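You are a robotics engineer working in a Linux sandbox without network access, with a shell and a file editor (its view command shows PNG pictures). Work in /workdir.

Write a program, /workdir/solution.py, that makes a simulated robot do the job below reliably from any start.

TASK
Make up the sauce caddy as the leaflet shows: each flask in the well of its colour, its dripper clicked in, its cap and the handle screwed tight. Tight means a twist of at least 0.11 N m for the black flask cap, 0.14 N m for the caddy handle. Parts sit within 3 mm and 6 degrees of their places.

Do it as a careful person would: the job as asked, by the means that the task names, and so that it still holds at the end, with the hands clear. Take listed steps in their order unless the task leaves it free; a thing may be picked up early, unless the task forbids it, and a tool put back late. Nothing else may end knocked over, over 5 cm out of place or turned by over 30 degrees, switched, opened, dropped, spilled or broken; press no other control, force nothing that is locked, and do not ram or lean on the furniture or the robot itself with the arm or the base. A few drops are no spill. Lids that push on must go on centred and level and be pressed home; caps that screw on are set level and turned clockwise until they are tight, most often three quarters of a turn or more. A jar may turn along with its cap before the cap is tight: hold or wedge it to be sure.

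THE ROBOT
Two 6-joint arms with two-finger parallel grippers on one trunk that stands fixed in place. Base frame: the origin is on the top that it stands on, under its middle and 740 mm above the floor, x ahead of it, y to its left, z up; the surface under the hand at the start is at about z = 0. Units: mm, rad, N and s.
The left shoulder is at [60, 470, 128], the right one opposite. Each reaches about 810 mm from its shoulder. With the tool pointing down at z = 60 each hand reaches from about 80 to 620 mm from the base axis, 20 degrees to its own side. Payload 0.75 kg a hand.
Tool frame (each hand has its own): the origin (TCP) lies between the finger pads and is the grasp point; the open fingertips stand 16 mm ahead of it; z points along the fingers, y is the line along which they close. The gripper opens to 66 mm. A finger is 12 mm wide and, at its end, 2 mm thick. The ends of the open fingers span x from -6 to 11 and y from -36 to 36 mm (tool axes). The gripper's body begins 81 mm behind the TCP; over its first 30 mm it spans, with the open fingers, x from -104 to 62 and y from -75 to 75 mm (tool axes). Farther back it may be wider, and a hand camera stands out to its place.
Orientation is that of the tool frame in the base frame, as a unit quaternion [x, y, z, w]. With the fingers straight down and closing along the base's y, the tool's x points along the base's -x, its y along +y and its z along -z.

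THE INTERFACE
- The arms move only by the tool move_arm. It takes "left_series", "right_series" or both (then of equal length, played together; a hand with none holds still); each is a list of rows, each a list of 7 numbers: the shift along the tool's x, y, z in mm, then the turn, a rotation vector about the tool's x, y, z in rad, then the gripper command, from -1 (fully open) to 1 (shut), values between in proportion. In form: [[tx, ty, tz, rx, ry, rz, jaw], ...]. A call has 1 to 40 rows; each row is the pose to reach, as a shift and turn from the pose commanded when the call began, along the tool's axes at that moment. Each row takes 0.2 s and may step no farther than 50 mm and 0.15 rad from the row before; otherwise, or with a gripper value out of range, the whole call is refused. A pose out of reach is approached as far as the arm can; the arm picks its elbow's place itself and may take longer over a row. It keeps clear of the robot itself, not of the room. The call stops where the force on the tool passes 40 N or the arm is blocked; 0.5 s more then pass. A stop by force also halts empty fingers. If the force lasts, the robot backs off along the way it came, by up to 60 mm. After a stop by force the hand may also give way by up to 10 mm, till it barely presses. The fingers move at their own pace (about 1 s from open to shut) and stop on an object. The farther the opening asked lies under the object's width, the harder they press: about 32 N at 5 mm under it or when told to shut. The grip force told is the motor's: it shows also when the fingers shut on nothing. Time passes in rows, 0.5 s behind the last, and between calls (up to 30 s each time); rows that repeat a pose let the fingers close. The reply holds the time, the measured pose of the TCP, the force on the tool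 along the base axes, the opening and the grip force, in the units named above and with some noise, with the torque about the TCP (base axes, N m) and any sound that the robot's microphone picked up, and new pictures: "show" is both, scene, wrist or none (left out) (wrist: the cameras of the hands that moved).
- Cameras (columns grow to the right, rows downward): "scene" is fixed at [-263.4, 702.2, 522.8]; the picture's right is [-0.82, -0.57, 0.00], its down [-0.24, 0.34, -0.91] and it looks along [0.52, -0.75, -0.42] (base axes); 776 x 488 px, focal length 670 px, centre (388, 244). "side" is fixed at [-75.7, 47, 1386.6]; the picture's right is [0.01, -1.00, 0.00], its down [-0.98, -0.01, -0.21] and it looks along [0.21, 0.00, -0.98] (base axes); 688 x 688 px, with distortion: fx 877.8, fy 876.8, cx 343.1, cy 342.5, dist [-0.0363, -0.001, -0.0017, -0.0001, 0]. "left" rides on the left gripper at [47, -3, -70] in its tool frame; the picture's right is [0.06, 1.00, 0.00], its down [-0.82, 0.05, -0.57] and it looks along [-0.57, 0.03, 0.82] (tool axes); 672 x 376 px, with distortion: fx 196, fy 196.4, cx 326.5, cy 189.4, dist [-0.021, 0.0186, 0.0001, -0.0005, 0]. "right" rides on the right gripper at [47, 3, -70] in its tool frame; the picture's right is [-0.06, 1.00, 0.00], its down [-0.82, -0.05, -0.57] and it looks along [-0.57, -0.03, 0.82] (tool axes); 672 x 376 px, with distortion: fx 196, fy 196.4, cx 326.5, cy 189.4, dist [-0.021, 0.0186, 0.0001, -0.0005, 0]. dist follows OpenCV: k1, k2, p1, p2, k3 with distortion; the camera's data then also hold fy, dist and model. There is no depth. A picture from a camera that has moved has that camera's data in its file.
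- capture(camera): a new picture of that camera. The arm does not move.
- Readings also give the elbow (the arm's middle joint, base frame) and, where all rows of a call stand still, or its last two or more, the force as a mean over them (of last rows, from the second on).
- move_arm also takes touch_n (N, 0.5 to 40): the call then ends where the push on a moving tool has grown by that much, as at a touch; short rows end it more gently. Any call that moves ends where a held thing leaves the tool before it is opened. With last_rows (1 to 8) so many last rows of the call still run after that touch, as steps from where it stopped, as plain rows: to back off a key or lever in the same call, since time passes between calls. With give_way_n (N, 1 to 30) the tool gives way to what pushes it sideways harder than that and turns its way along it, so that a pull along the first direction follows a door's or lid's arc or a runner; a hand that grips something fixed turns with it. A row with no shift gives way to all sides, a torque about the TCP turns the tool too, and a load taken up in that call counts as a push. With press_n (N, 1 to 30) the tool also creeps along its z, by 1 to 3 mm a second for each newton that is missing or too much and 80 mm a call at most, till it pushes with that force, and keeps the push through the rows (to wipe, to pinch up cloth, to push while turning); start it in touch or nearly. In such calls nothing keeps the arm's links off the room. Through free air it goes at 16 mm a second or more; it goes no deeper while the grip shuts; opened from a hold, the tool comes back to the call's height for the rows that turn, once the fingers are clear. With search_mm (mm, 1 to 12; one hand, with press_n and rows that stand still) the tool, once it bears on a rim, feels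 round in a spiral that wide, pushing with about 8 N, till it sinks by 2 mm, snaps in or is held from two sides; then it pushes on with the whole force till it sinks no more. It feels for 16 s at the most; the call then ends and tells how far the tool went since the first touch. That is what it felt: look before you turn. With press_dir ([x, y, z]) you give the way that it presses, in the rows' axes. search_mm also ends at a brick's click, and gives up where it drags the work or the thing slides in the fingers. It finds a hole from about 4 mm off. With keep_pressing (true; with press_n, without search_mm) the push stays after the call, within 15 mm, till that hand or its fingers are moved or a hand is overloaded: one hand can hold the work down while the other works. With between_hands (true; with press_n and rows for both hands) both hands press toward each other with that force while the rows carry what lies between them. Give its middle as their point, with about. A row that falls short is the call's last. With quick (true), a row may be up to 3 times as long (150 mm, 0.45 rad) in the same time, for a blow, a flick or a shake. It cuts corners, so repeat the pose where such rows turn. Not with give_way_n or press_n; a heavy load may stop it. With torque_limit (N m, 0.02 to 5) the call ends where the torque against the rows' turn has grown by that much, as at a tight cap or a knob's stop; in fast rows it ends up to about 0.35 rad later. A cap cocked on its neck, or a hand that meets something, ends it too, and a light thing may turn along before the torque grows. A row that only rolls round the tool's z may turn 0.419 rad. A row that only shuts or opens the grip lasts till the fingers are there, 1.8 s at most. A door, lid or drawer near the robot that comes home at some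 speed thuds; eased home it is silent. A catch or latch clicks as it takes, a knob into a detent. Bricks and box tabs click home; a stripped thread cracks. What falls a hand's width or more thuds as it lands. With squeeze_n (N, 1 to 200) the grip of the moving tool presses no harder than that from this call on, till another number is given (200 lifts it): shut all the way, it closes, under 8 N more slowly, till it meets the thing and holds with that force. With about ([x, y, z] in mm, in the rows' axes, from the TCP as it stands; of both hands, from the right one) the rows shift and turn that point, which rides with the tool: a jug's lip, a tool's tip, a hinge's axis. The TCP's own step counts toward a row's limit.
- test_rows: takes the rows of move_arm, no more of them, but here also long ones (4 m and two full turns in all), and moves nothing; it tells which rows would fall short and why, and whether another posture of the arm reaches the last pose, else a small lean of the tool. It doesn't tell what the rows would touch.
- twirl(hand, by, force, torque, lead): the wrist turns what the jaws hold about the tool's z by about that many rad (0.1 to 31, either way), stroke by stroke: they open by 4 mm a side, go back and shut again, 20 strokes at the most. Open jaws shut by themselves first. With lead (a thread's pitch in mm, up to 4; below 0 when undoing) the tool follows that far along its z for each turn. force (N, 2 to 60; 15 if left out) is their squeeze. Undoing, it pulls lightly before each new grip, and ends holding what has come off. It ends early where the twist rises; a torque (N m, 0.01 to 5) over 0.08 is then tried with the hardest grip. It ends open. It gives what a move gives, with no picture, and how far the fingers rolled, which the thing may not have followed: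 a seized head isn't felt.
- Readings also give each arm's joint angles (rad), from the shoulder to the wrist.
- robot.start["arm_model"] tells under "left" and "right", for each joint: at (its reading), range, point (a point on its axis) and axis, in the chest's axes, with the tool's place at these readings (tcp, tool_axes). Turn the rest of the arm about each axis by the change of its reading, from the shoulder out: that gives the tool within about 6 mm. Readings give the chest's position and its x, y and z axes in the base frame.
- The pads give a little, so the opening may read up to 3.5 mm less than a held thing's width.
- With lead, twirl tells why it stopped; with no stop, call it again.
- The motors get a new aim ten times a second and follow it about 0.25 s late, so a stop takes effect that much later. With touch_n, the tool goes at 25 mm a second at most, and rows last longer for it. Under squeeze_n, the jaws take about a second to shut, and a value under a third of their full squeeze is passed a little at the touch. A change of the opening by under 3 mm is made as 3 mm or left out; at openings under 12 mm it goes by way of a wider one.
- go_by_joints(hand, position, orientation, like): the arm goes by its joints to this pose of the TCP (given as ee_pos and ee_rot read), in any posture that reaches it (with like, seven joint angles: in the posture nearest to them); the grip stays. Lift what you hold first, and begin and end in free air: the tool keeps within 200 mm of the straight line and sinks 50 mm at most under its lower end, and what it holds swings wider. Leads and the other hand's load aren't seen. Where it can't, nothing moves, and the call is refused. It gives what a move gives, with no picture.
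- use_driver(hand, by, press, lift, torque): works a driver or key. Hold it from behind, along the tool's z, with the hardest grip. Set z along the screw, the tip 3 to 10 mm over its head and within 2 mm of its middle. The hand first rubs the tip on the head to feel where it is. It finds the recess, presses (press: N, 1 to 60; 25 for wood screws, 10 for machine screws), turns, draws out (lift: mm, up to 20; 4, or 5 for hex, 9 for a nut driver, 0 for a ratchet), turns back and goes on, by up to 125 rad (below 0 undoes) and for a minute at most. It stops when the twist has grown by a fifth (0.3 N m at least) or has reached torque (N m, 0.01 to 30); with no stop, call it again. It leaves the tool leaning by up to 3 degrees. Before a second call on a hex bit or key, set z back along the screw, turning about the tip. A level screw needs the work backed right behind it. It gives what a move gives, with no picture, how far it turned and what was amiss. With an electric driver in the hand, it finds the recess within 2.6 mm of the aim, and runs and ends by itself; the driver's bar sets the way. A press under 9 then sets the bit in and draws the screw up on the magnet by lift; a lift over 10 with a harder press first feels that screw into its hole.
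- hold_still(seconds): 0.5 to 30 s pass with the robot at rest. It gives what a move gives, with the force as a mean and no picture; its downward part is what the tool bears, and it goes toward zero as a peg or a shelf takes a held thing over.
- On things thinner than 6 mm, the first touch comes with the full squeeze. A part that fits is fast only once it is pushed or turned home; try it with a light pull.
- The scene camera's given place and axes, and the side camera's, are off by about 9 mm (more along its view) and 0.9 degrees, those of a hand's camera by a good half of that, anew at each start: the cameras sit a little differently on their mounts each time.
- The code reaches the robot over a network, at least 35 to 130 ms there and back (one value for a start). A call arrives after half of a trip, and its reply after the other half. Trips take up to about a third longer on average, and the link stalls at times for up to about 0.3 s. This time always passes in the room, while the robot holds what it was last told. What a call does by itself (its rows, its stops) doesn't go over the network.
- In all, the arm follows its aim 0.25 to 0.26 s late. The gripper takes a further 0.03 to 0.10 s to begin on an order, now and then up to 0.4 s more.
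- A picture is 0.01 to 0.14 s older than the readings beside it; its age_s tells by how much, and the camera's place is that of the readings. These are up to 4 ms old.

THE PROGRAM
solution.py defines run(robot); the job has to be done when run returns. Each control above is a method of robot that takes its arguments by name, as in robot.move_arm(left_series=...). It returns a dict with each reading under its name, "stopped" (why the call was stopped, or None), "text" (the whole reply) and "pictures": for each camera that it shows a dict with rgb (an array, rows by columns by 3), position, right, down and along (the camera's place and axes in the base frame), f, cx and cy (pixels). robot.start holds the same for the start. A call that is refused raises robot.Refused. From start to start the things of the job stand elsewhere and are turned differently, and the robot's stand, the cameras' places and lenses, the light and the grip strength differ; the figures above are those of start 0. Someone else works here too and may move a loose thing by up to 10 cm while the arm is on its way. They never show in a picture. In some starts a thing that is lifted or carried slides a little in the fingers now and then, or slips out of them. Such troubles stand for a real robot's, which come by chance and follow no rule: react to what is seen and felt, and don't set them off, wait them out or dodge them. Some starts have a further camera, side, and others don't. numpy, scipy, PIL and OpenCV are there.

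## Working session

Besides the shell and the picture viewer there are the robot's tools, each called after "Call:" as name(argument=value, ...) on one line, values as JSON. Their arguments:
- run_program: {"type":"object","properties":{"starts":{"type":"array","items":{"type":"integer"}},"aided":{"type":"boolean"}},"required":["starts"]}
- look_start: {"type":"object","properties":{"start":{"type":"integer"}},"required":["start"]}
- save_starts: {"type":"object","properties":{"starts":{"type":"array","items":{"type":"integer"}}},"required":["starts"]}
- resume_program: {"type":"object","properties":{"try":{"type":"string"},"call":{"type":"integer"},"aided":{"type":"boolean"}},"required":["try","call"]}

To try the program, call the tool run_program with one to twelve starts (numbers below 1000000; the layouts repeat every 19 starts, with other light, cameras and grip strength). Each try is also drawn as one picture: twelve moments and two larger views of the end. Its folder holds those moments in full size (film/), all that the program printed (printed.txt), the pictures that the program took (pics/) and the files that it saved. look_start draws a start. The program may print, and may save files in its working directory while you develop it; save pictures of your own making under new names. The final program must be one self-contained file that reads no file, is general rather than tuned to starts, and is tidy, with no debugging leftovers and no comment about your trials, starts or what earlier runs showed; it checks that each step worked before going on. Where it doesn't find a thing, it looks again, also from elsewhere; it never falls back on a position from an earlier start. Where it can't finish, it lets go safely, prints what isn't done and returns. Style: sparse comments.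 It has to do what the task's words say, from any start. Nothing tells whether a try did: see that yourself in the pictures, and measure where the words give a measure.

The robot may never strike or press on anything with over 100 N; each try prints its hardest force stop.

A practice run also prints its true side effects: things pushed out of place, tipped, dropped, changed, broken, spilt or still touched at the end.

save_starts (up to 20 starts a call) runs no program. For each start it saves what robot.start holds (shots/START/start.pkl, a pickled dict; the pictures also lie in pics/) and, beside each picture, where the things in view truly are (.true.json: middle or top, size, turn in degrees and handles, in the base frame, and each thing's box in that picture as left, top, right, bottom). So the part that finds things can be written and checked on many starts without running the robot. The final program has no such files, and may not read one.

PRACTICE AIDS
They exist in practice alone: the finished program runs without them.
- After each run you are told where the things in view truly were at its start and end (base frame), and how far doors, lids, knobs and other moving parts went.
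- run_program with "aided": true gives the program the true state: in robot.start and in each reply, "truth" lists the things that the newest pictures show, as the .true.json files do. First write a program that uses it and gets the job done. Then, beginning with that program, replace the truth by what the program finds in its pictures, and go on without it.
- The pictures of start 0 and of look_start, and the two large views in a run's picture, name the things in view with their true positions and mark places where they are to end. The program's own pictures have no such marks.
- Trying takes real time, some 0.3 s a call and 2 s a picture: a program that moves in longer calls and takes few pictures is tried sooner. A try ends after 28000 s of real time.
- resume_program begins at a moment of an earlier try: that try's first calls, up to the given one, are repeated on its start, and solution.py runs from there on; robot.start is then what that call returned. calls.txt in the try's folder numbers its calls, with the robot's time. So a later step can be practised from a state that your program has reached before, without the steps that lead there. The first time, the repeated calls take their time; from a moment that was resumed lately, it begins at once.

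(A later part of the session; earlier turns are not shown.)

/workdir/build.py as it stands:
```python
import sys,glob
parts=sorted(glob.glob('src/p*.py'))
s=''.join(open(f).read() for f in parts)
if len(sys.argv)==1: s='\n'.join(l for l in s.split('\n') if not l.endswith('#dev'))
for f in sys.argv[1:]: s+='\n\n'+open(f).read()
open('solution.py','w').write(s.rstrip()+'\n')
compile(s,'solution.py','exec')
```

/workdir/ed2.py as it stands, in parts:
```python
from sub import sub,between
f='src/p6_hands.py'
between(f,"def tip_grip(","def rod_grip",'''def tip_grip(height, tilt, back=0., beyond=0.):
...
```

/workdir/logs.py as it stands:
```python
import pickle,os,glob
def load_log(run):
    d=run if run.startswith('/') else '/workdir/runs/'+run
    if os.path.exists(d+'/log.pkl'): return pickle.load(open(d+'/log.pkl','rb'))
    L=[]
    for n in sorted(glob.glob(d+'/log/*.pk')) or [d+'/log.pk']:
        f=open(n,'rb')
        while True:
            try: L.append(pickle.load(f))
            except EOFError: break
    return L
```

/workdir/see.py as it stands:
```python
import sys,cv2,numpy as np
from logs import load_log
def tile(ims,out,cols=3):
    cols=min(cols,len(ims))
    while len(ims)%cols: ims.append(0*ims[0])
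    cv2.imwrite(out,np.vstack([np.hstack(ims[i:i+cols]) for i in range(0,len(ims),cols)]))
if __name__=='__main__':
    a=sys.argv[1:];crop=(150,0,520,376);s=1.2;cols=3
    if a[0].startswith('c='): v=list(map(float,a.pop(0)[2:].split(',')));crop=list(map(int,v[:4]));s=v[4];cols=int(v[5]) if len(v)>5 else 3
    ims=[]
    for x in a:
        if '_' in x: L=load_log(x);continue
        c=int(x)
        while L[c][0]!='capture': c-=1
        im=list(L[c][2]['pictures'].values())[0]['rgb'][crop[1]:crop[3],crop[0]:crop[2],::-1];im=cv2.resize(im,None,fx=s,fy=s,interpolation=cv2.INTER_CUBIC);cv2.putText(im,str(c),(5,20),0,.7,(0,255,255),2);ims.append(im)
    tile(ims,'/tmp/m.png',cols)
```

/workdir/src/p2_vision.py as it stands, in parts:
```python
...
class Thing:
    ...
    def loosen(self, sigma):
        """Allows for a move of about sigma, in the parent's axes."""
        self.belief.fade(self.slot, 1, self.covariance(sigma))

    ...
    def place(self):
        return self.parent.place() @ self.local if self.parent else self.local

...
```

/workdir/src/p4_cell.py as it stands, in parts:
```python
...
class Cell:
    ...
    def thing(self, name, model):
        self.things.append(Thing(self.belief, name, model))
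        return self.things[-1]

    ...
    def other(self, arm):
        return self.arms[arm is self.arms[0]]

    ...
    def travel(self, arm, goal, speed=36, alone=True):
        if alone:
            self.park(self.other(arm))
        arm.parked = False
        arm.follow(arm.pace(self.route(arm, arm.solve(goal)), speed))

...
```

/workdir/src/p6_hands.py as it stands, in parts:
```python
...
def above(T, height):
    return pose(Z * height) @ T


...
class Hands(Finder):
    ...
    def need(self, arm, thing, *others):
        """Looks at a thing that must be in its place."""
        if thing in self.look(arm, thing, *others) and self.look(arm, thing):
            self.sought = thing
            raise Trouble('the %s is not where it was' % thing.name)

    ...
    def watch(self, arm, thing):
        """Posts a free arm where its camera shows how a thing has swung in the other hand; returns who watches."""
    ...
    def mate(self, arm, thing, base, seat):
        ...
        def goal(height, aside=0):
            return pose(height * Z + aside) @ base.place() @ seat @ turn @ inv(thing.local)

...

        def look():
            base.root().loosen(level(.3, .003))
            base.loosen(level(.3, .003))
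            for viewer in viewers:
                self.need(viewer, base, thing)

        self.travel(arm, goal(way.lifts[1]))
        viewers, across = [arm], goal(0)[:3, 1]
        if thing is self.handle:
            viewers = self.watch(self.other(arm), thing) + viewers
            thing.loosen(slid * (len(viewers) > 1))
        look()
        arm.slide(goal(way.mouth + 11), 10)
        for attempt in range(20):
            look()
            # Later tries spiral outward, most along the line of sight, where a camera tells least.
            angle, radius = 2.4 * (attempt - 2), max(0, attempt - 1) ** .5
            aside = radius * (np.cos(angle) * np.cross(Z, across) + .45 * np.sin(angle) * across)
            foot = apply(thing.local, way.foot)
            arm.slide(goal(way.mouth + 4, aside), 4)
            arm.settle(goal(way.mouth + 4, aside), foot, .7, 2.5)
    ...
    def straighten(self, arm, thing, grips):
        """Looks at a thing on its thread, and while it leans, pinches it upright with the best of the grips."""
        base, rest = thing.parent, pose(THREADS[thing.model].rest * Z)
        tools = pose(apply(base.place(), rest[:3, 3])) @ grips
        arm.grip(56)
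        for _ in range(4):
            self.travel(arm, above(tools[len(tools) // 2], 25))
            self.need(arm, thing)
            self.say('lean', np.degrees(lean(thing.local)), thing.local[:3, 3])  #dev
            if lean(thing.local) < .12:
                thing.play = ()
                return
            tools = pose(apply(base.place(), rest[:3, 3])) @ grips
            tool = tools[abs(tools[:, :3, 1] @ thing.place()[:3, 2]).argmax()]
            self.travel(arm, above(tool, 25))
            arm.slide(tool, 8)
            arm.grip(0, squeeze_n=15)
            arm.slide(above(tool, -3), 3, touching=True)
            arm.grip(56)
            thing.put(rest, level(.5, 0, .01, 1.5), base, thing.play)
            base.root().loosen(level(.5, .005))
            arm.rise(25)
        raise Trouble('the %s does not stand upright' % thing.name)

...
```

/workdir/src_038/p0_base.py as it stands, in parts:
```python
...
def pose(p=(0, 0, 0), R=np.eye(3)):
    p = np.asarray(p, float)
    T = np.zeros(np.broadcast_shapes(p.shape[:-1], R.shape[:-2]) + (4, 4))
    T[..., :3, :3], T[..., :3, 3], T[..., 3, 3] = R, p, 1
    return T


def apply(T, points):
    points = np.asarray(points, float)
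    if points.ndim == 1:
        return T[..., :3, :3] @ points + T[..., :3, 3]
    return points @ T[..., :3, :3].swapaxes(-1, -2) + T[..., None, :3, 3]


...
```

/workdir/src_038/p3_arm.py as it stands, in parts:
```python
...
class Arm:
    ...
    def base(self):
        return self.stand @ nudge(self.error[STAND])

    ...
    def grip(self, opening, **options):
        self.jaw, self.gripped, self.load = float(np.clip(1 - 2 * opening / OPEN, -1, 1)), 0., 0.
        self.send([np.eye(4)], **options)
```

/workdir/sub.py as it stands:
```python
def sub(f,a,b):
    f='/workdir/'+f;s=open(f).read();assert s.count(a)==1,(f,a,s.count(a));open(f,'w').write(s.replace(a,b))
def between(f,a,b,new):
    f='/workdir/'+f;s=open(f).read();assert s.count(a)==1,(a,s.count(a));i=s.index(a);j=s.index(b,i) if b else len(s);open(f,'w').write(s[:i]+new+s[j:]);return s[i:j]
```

```bash
cd /workdir && cat > ed1.py <<'EOF'
from sub import *
f='src/p6_hands.py'
sub(f,"""            for viewer in viewers:
                self.need(viewer, base, thing)
""","""            for watcher in watchers:
                self.look(watcher, thing)
            self.need(arm, base, thing)
""")
sub(f,"""        viewers, across = [arm], goal(0)[:3, 1]
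        if thing is self.handle:
            viewers = self.watch(self.other(arm), thing) + viewers
            thing.loosen(slid * (len(viewers) > 1))
        look()
""","""        across = goal(0)[:3, 1]
        watchers = self.watch(self.other(arm), thing) if thing is self.handle else []
        if watchers:
            thing.loosen(slid)
        look()
""")
sub(f,"""                return
            tools = pose(apply(base.place(), rest[:3, 3])) @ grips
            tool = tools[abs(tools[:, :3, 1] @ thing.place()[:3, 2]).argmax()]
""","""                return
            tool = over_seat(grips[abs(grips[:, :3, 1] @ thing.place()[:3, 2]).argmax()])
""")
sub(f,"""        tools = pose(apply(base.place(), rest[:3, 3])) @ grips
        arm.grip(56)
        for _ in range(4):
            self.travel(arm, above(tools[len(tools) // 2], 25))
""","""
        def over_seat(grip):
            return pose((base.place() @ rest)[:3, 3]) @ grip

        arm.grip(56)
        for _ in range(4):
            self.travel(arm, above(over_seat(grips[len(grips) // 2]), 25))
""")
EOF
python ed1.py && python build.py exp/full.py && for r in 101 104 105; do echo $r; grep -E " OK |TROUBLE" runs/038_start$r/say.txt | tail -4; done; cat exp/r.py
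```

```text
101
621 1166s OK screw_cap
795 1518s OK screw_handle
796 1523s OK withdraw
796 1523s OK withdraw
104
727 1362s OK screw_cap
915 1756s OK screw_handle
916 1760s OK withdraw
916 1760s OK withdraw
105
566 1043s OK screw_cap
756 1451s OK screw_handle
756 1451s OK withdraw
757 1457s OK withdraw
MAX_TROUBLES=1
```

```bash
cd /workdir && echo "RESUME=('038_start101',621);MAX_TROUBLES=3" > exp/r.py && python build.py exp/full.py exp/r.py
```

```text
(no output)
```

Call:
resume_program(try="038_start101", call=621, aided=true)

```text
start 101: the program ran to its end; ended at 1494 s after 164 calls; force stops 0; side effects: none; picture: runs/039_start101/film.png
truly, at the start (base frame, mm): sauce caddy middle [419.0, 85.0, 20.0], turned 100.0 degrees; red sauce flask middle [462.0, 229.0, 62.0], turned 170.0 degrees; yellow sauce flask middle [457.0, 336.0, 62.0], turned -69.0 degrees; green sauce flask middle [216.0, 49.0, 62.0], turned 60.0 degrees; brown sauce flask middle [350.0, 348.0, 62.0], turned 158.0 degrees; white dripper middle [431.0, -47.0, 34.0], turned -89.0 degrees; black flask cap middle [359.0, -225.0, 16.0], turned -173.0 degrees; white dripper middle [432.0, -89.0, 34.0], turned -89.0 degrees; black flask cap middle [197.0, -333.0, 16.0], turned 119.0 degrees; white dripper middle [433.0, -131.0, 34.0], turned -89.0 degrees; black flask cap middle [275.0, -192.0, 16.0], turned 47.0 degrees; white dripper middle [434.0, -173.0, 34.0], turned -89.0 degrees; black flask cap middle [202.0, -200.0, 16.0], turned -39.0 degrees; caddy handle middle [273.0, -287.0, 10.0], turned -76.0 degrees; dripper holder middle [433.0, -131.0, 15.0], turned -89.0 degrees; leaflet middle [656.0, 77.0, 133.0], turned -91.0 degrees
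truly, at the end (base frame, mm): sauce caddy middle [419.0, 86.0, 20.0], turned 100.0 degrees; red sauce flask middle [389.0, 43.0, 70.0], turned -173.0 degrees; yellow sauce flask middle [376.0, 116.0, 70.0], turned -173.0 degrees; green sauce flask middle [461.0, 56.0, 70.0], turned 7.0 degrees; brown sauce flask middle [449.0, 129.0, 70.0], turned 97.0 degrees; white dripper middle [389.0, 43.0, 136.0], turned -83.0 degrees; black flask cap middle [376.0, 116.0, 135.0], turned -43.0 degrees; white dripper middle [449.0, 129.0, 136.0], turned -53.0 degrees; black flask cap middle [389.0, 43.0, 135.0], turned -108.0 degrees; white dripper middle [376.0, 116.0, 136.0], turned -97.0 degrees; black flask cap middle [461.0, 56.0, 135.0], turned 68.0 degrees; white dripper middle [461.0, 56.0, 136.0], turned 173.0 degrees; black flask cap middle [449.0, 129.0, 135.0], turned -18.0 degrees; caddy handle middle [419.0, 86.0, 115.0], turned -125.0 degrees
missing []
cpu 8 calls 164
```

```bash
cd /workdir && export OMP_NUM_THREADS=1 OPENBLAS_NUM_THREADS=1 && grep -v "turn \|miss\|stroke " runs/039_start101/say.txt | sed -n 1,60p | cut -c1-260 | awk '{print}' | grep -v "look.*caddy" | head -50; grep capture runs/039_start101/calls.txt | sed -n 1,20p
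```

```text
0 0s OK <lambda>
4 1179s       look 0.91 handle n250 0.91 su5 [-0.4 -2.2  0.2]
6 1181s       look 0.92 handle n309 0.92 su0 [-0.1 -0.1 -0.3]
9 1184s       look 0.94 handle n218 0.94 su0 [-0.2 -0.1 -0.4]
11 1186s       look 0.93 handle n220 0.93 su0 [-0.   0.  -0.4]
13 1192s       look 0.92 handle n217 0.92 su1 [ 0.1  0.1 -0.4]
16 1197s       look 0.78 handle n177 0.78 su5 [0.4 0.  0.3]
18 1199s       look 0.73 handle n212 0.73 su1 [ 0.1  0.  -0.1]
20 1201s       look 0.91 red fl n55 0.84 su1 [-0.4  0.2  0.2] | green  n59 0.91 su2 [0.4 0.1 0.2] | cap n94 0.91 su5 [-0.1  0.1 -0.5] | cap n121 0.93 su3 [ 0.3  0.1 -0.1]
20 1201s       look 0.71 handle n253 0.71 su1 [ 0.1  0.1 -0.2]
24 1205s       look 0.82 handle n238 0.82 su3 [0.8 1.4 1. ]
25 1205s       look 0.90 red fl n55 0.77 su1 [-0.3  0.   0.1] | green  n56 0.95 su5 [ 0.5 -0.   0.3] | cap n94 0.91 su1 [-0.1  0.  -0.2] | cap n122 0.93 su1 [ 0.1  0.1 -0.1]
25 1205s       look 0.81 handle n190 0.81 su2 [-1.4  0.  -0.1]
30 1221s       look 0.73 handle n208 0.73 su5 [ 0.2  0.1 -1.5]
31 1221s       look 0.59 handle n190 0.59 su1 [-0.2  0.5  0.1]
33 1224s       look 0.76 handle n190 0.76 su3 [-0.4 -0.4 -0.6]
34 1224s       look 0.60 handle n192 0.60 su0 [ 0.  -0.   0.1]
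36 1228s mate handle 0 [0.12 0.01 5.63] [ 0.21 -0.31 -3.5 ] [ 7.3 -8.4  1.9]
37 1228s       look 0.72 handle n199 0.72 su0 [0.2 0.2 0.3]
38 1228s       look 0.61 handle n189 0.61 su1 [ 0.   0.  -0.1]
38 1228s sunk 3.242
42 1233s confirm handle [-0.12  0.29 -0.12] 0.183
42 1233s strokes handle left 10.0 18
46 1241s lean 0.222 [ 0.03  0.04 33.42]
148 1466s !! stopped in row 8 (left hand): the torque grew by the amount asked; the commanded pose is now the measured one
158 1485s !! stopped in row 2 (left hand): the torque grew by the amount asked; the commanded pose is now the measured one
163 1490s screwed [-0.25  0.53 29.16] 0.302
163 1490s OK screw_handle
164 1494s OK withdraw
164 1494s OK withdraw
3 7.0 s capture
5 9.6 s capture
7 14.2 s capture
9 16.6 s capture
11 20.7 s capture
13 25.3 s capture
15 27.7 s capture
18 35.6 s capture
20 38.1 s capture
22 42.7 s capture
24 45.3 s capture
26 49.4 s capture
28 54.0 s capture
30 56.5 s capture
34 77.8 s capture
36 80.1 s capture
40 86.0 s capture
42 88.7 s capture
44 92.4 s capture
46 93.8 s capture
```

```bash
cd /workdir && export OMP_NUM_THREADS=1 OPENBLAS_NUM_THREADS=1 && grep -E "^(30|31|33|37) " runs/039_start101/say.txt | cut -c1-420; cat ov.py rck.py | head -90
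```

```text
30 1221s       look 0.80 caddy n46 0.88 su1 [0.6 0.2 0.5] | red fl n88 0.86 su2 [ 0.  -0.2  0.2] | yellow n116 0.78 su5 [ 0.4  0.4 -0.2] | green  n17 0.67 su2 [-0.2 -0.3  0. ] | brown  n70 0.71 su1 [ 0.1  0.1 -0.2] | cap n59 0.87 su4 [-0.  -0.4 -0.6] | cap n21 0.67 su1 [-0.2 -0.2  0. ] | cap n32 0.84 su1 [ 0.1 -0.1 -0. ] | cap n63 0.78 su4 [-0.3  0.2 -0.1]
30 1221s       look 0.73 handle n208 0.73 su5 [ 0.2  0.1 -1.5]
31 1221s       look 0.86 caddy n213 0.83 su0 [-0.4  0.2 -0.2] | red fl n92 0.88 su2 [ 0.1 -0.2 -0.1] | yellow n30 0.65 su0 [-0. -0. -0.] | green  n67 0.83 su2 [-0.1  0.2  0. ] | brown  n94 0.87 su2 [-0.2  0.2  0.2] | cap n52 1.00 su0 [ 0.1  0.  -0.1] | cap n81 0.89 su2 [ 0.2 -0.1  0.3] | cap n67 0.94 su2 [-0.   0.1  0.3]
31 1221s       look 0.59 handle n190 0.59 su1 [-0.2  0.5  0.1]
33 1224s       look 0.83 caddy n45 0.94 su1 [ 0.  -0.3  0. ] | red fl n87 0.89 su1 [ 0.1 -0.1  0.1] | yellow n117 0.80 su1 [ 0.2 -0.1 -0. ] | green  n17 0.67 su2 [-0.1 -0.3 -0. ] | brown  n38 0.84 su1 [-0.2 -0.1 -0.1] | cap n59 0.80 su1 [ 0.1 -0.1 -0.1] | cap n21 0.76 su0 [-0. -0.  0.] | cap n32 0.84 su0 [ 0.1  0.  -0.1] | cap n63 0.82 su1 [-0.2  0.1  0. ]
33 1224s       look 0.76 handle n190 0.76 su3 [-0.4 -0.4 -0.6]
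37 1228s       look 0.81 caddy n46 0.91 su0 [ 0.1 -0.2  0. ] | red fl n88 0.90 su1 [ 0.1 -0.1  0.1] | yellow n120 0.79 su1 [ 0.2 -0.2 -0. ] | green  n18 0.72 su2 [-0.1 -0.2 -0. ] | brown  n70 0.67 su1 [-0.2 -0.1 -0.1] | cap n59 0.80 su1 [ 0.1 -0.  -0.1] | cap n21 0.71 su0 [0. 0. 0.] | cap n32 0.84 su0 [ 0.   0.1 -0. ] | cap n63 0.85 su2 [-0.2  0.1 -0.1]
37 1228s       look 0.72 handle n199 0.72 su0 [0.2 0.2 0.3]
"""ov.py [c=crop] run calls... : overlays"""
from rck import *
from see import tile
import glob
a=sys.argv[1:];crop=(250,110,420,280);k=3;cols=3
if a[0].startswith('c='): v=list(map(int,a.pop(0)[2:].split(',')));crop=v[:4];k=v[4];cols=v[5]
ims=[];jobs=[]
for x in a:
    if '_' in x: jobs.append((x,[]))
    else: jobs[-1][1].append(int(x))
for r,calls in jobs:
    cks=[0]+sorted(int(f.split('/')[-1][:-3]) for f in glob.glob('/workdir/runs/%s/ck/*'%r))
    g,c,L=load(r,max(n for n in cks if n<calls[0]));np=g['np']
    def fn(n,s,things):
        import cv2
        im=overlay(g,c,s,crop=crop,k=k);cv2.putText(im,str(n),(5,20),0,.7,(0,255,255),2);ims.append(im);t=things[-1];mid=g['apply'](t.place(),t.model.middle)
        tr=[(x['centre'],x['tilt']) for x in c.robot.truth if t.name.split()[-1] in x['name'] and np.linalg.norm(x['centre']-mid)<35]
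        print(r,n,t.name,mid,'lean %.1f'%np.degrees(g['lean'](t.place())),'share %.2f'%t.share,tr)
    watch(g,c,calls,fn);go(c);del L,c
tile(ims,'/tmp/m.png',cols)
"""rck.py: load(run, call) -> Dev restored at a checkpoint, with a fake robot replaying the log"""
import sys,os,pickle
from logs import load_log
def load(run,call,own=False,out='/tmp/rp'):
    g={};exec(open('/workdir/runs/%s/solution.py'%run if own else '/workdir/solution.py').read(),g)
    np=g['np'];L=load_log(run);os.makedirs(out,exist_ok=True);os.chdir(out)
    class Fake:
        Refused=KeyError
        def __init__(s): s.start=L[0][2] if 'left' in L[0][2].get('pictures',{}) and 'right' in L[0][2]['pictures'] else pickle.load(open('/workdir/shots/0/start.pkl','rb'));s.n=call;s.t=0;s.truth=[];s.stop=1e9
        def __getattr__(s,name):
            def f(**k):
                def jaw(k): return [v[0][6] for n,v in k.items() if n.endswith('_series')]
                if s.n>=s.stop or s.n+1>=len(L): raise SystemExit
                if name=='move_arm' and (L[s.n+1][0]!=name or not np.allclose(jaw(L[s.n+1][1]),jaw(k))):
                    j=s.n+1
                    while L[j][0]==name and not np.allclose(jaw(L[j][1]),jaw(k)): j+=1
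                    if L[j][0]!=name:
                        j=s.n
                        while L[j][0]!=name: j-=1
                        return L[j][2]
                    s.n=j;return L[j][2]
                s.n+=1
                while L[s.n][0]!=name:
                    s.n+=1
                s.t=L[s.n][2].get('t',s.t);s.truth=L[s.n][2].get('truth') or s.truth
                return L[s.n][2]
            return f
    c=g['Dev'](Fake());c.dump=lambda:None
    if call: c.restore('/workdir/runs/%s/ck/%d.ck'%(run,call))
    return g,c,L
def overlay(g,c,s,things=None,crop=(150,0,520,376),k=2):
    import cv2;np=g['np'];inv=g['inv']
    im=cv2.resize(s.rgb[:,:,::-1],None,fx=k,fy=k,interpolation=cv2.INTER_CUBIC);arm=s.arm;view=inv(arm.place(s.q)@arm.eye())
    for t in things or c.known():
        E=g['Edges'](s,t.model,view@t.place(),[(view@o.place(),o.model) for o in c.known(t)])
        for u in E.u: im[tuple(np.clip(np.round(u*k+(k-1)/2).astype(int)[::-1],0,np.array(im.shape[:2])-1))]=(255,255,0)
    return im[crop[1]*k:crop[3]*k,crop[0]*k:crop[2]*k].copy()
def watch(g,c,calls,fn):
    """calls fn(call, shot, things) after each look at these calls"""
    def look(arm,*things):
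        keep=[];old=arm.shoot
        arm.shoot=lambda:keep.append(old()) or keep[0]
        out=type(c).look(c,arm,*things);del arm.shoot
        if c.robot.n in calls: fn(c.robot.n,keep[0],things)
        if c.robot.n>=max(calls): raise SystemExit
        return out
    c.look=look
def go(c):
    try: c.work()
    except SystemExit: pass
```

```bash
cd /workdir && export OMP_NUM_THREADS=1 OPENBLAS_NUM_THREADS=1 && python see.py 039_start101 30 31 33 37 | tail -3 | cut -c1-300
```

```text
(no output)
```

View /tmp/m.png

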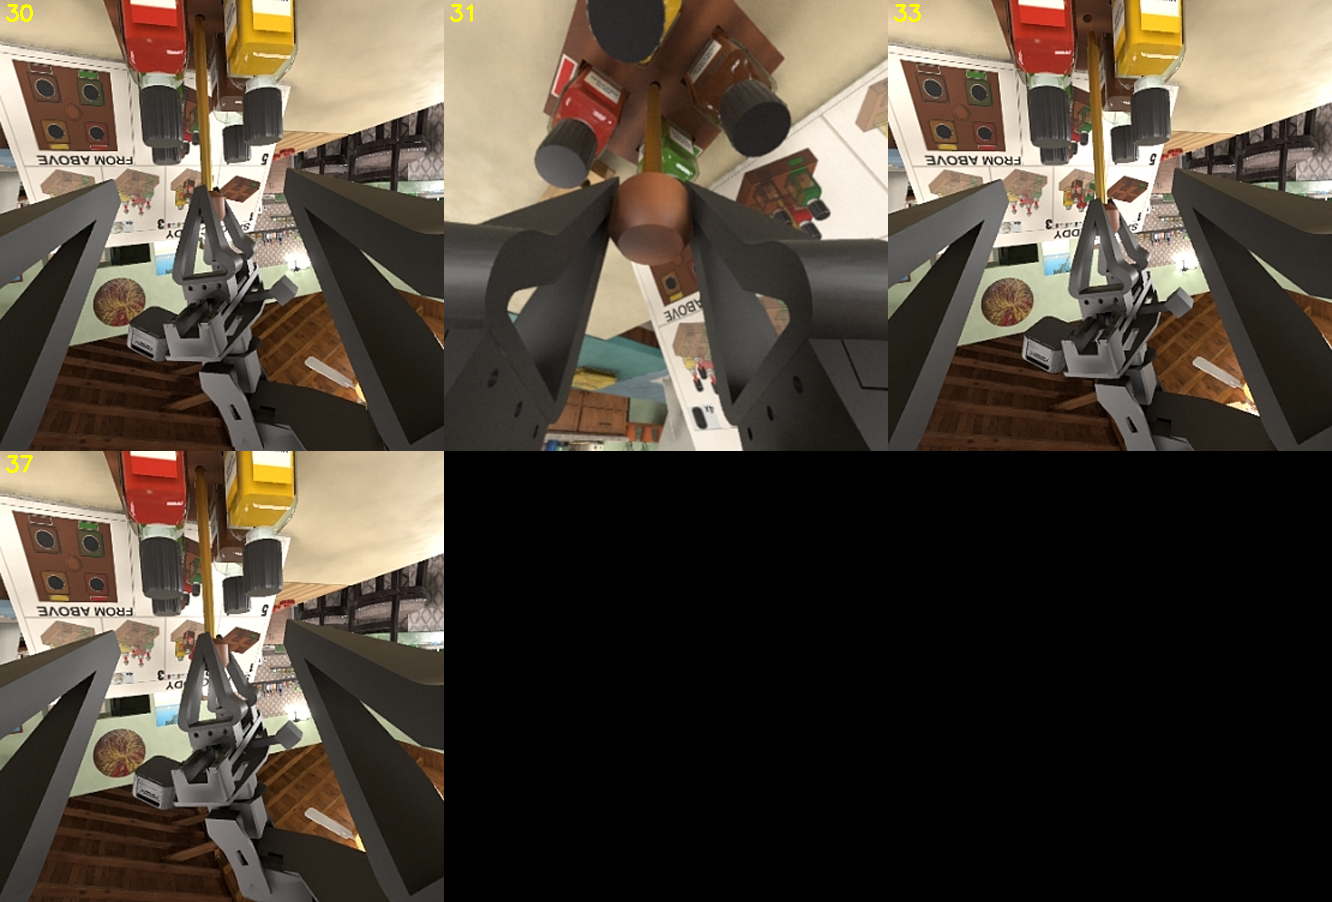

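```bash
cd /workdir && python build.py exp/full.py && rm -rf src_040 && cp -r src src_040 && df -h /workdir | tail -1 && du -sh runs
```

```text
/dev/vda        252G  3.3G   78G   5% /
1.5G	runs
```

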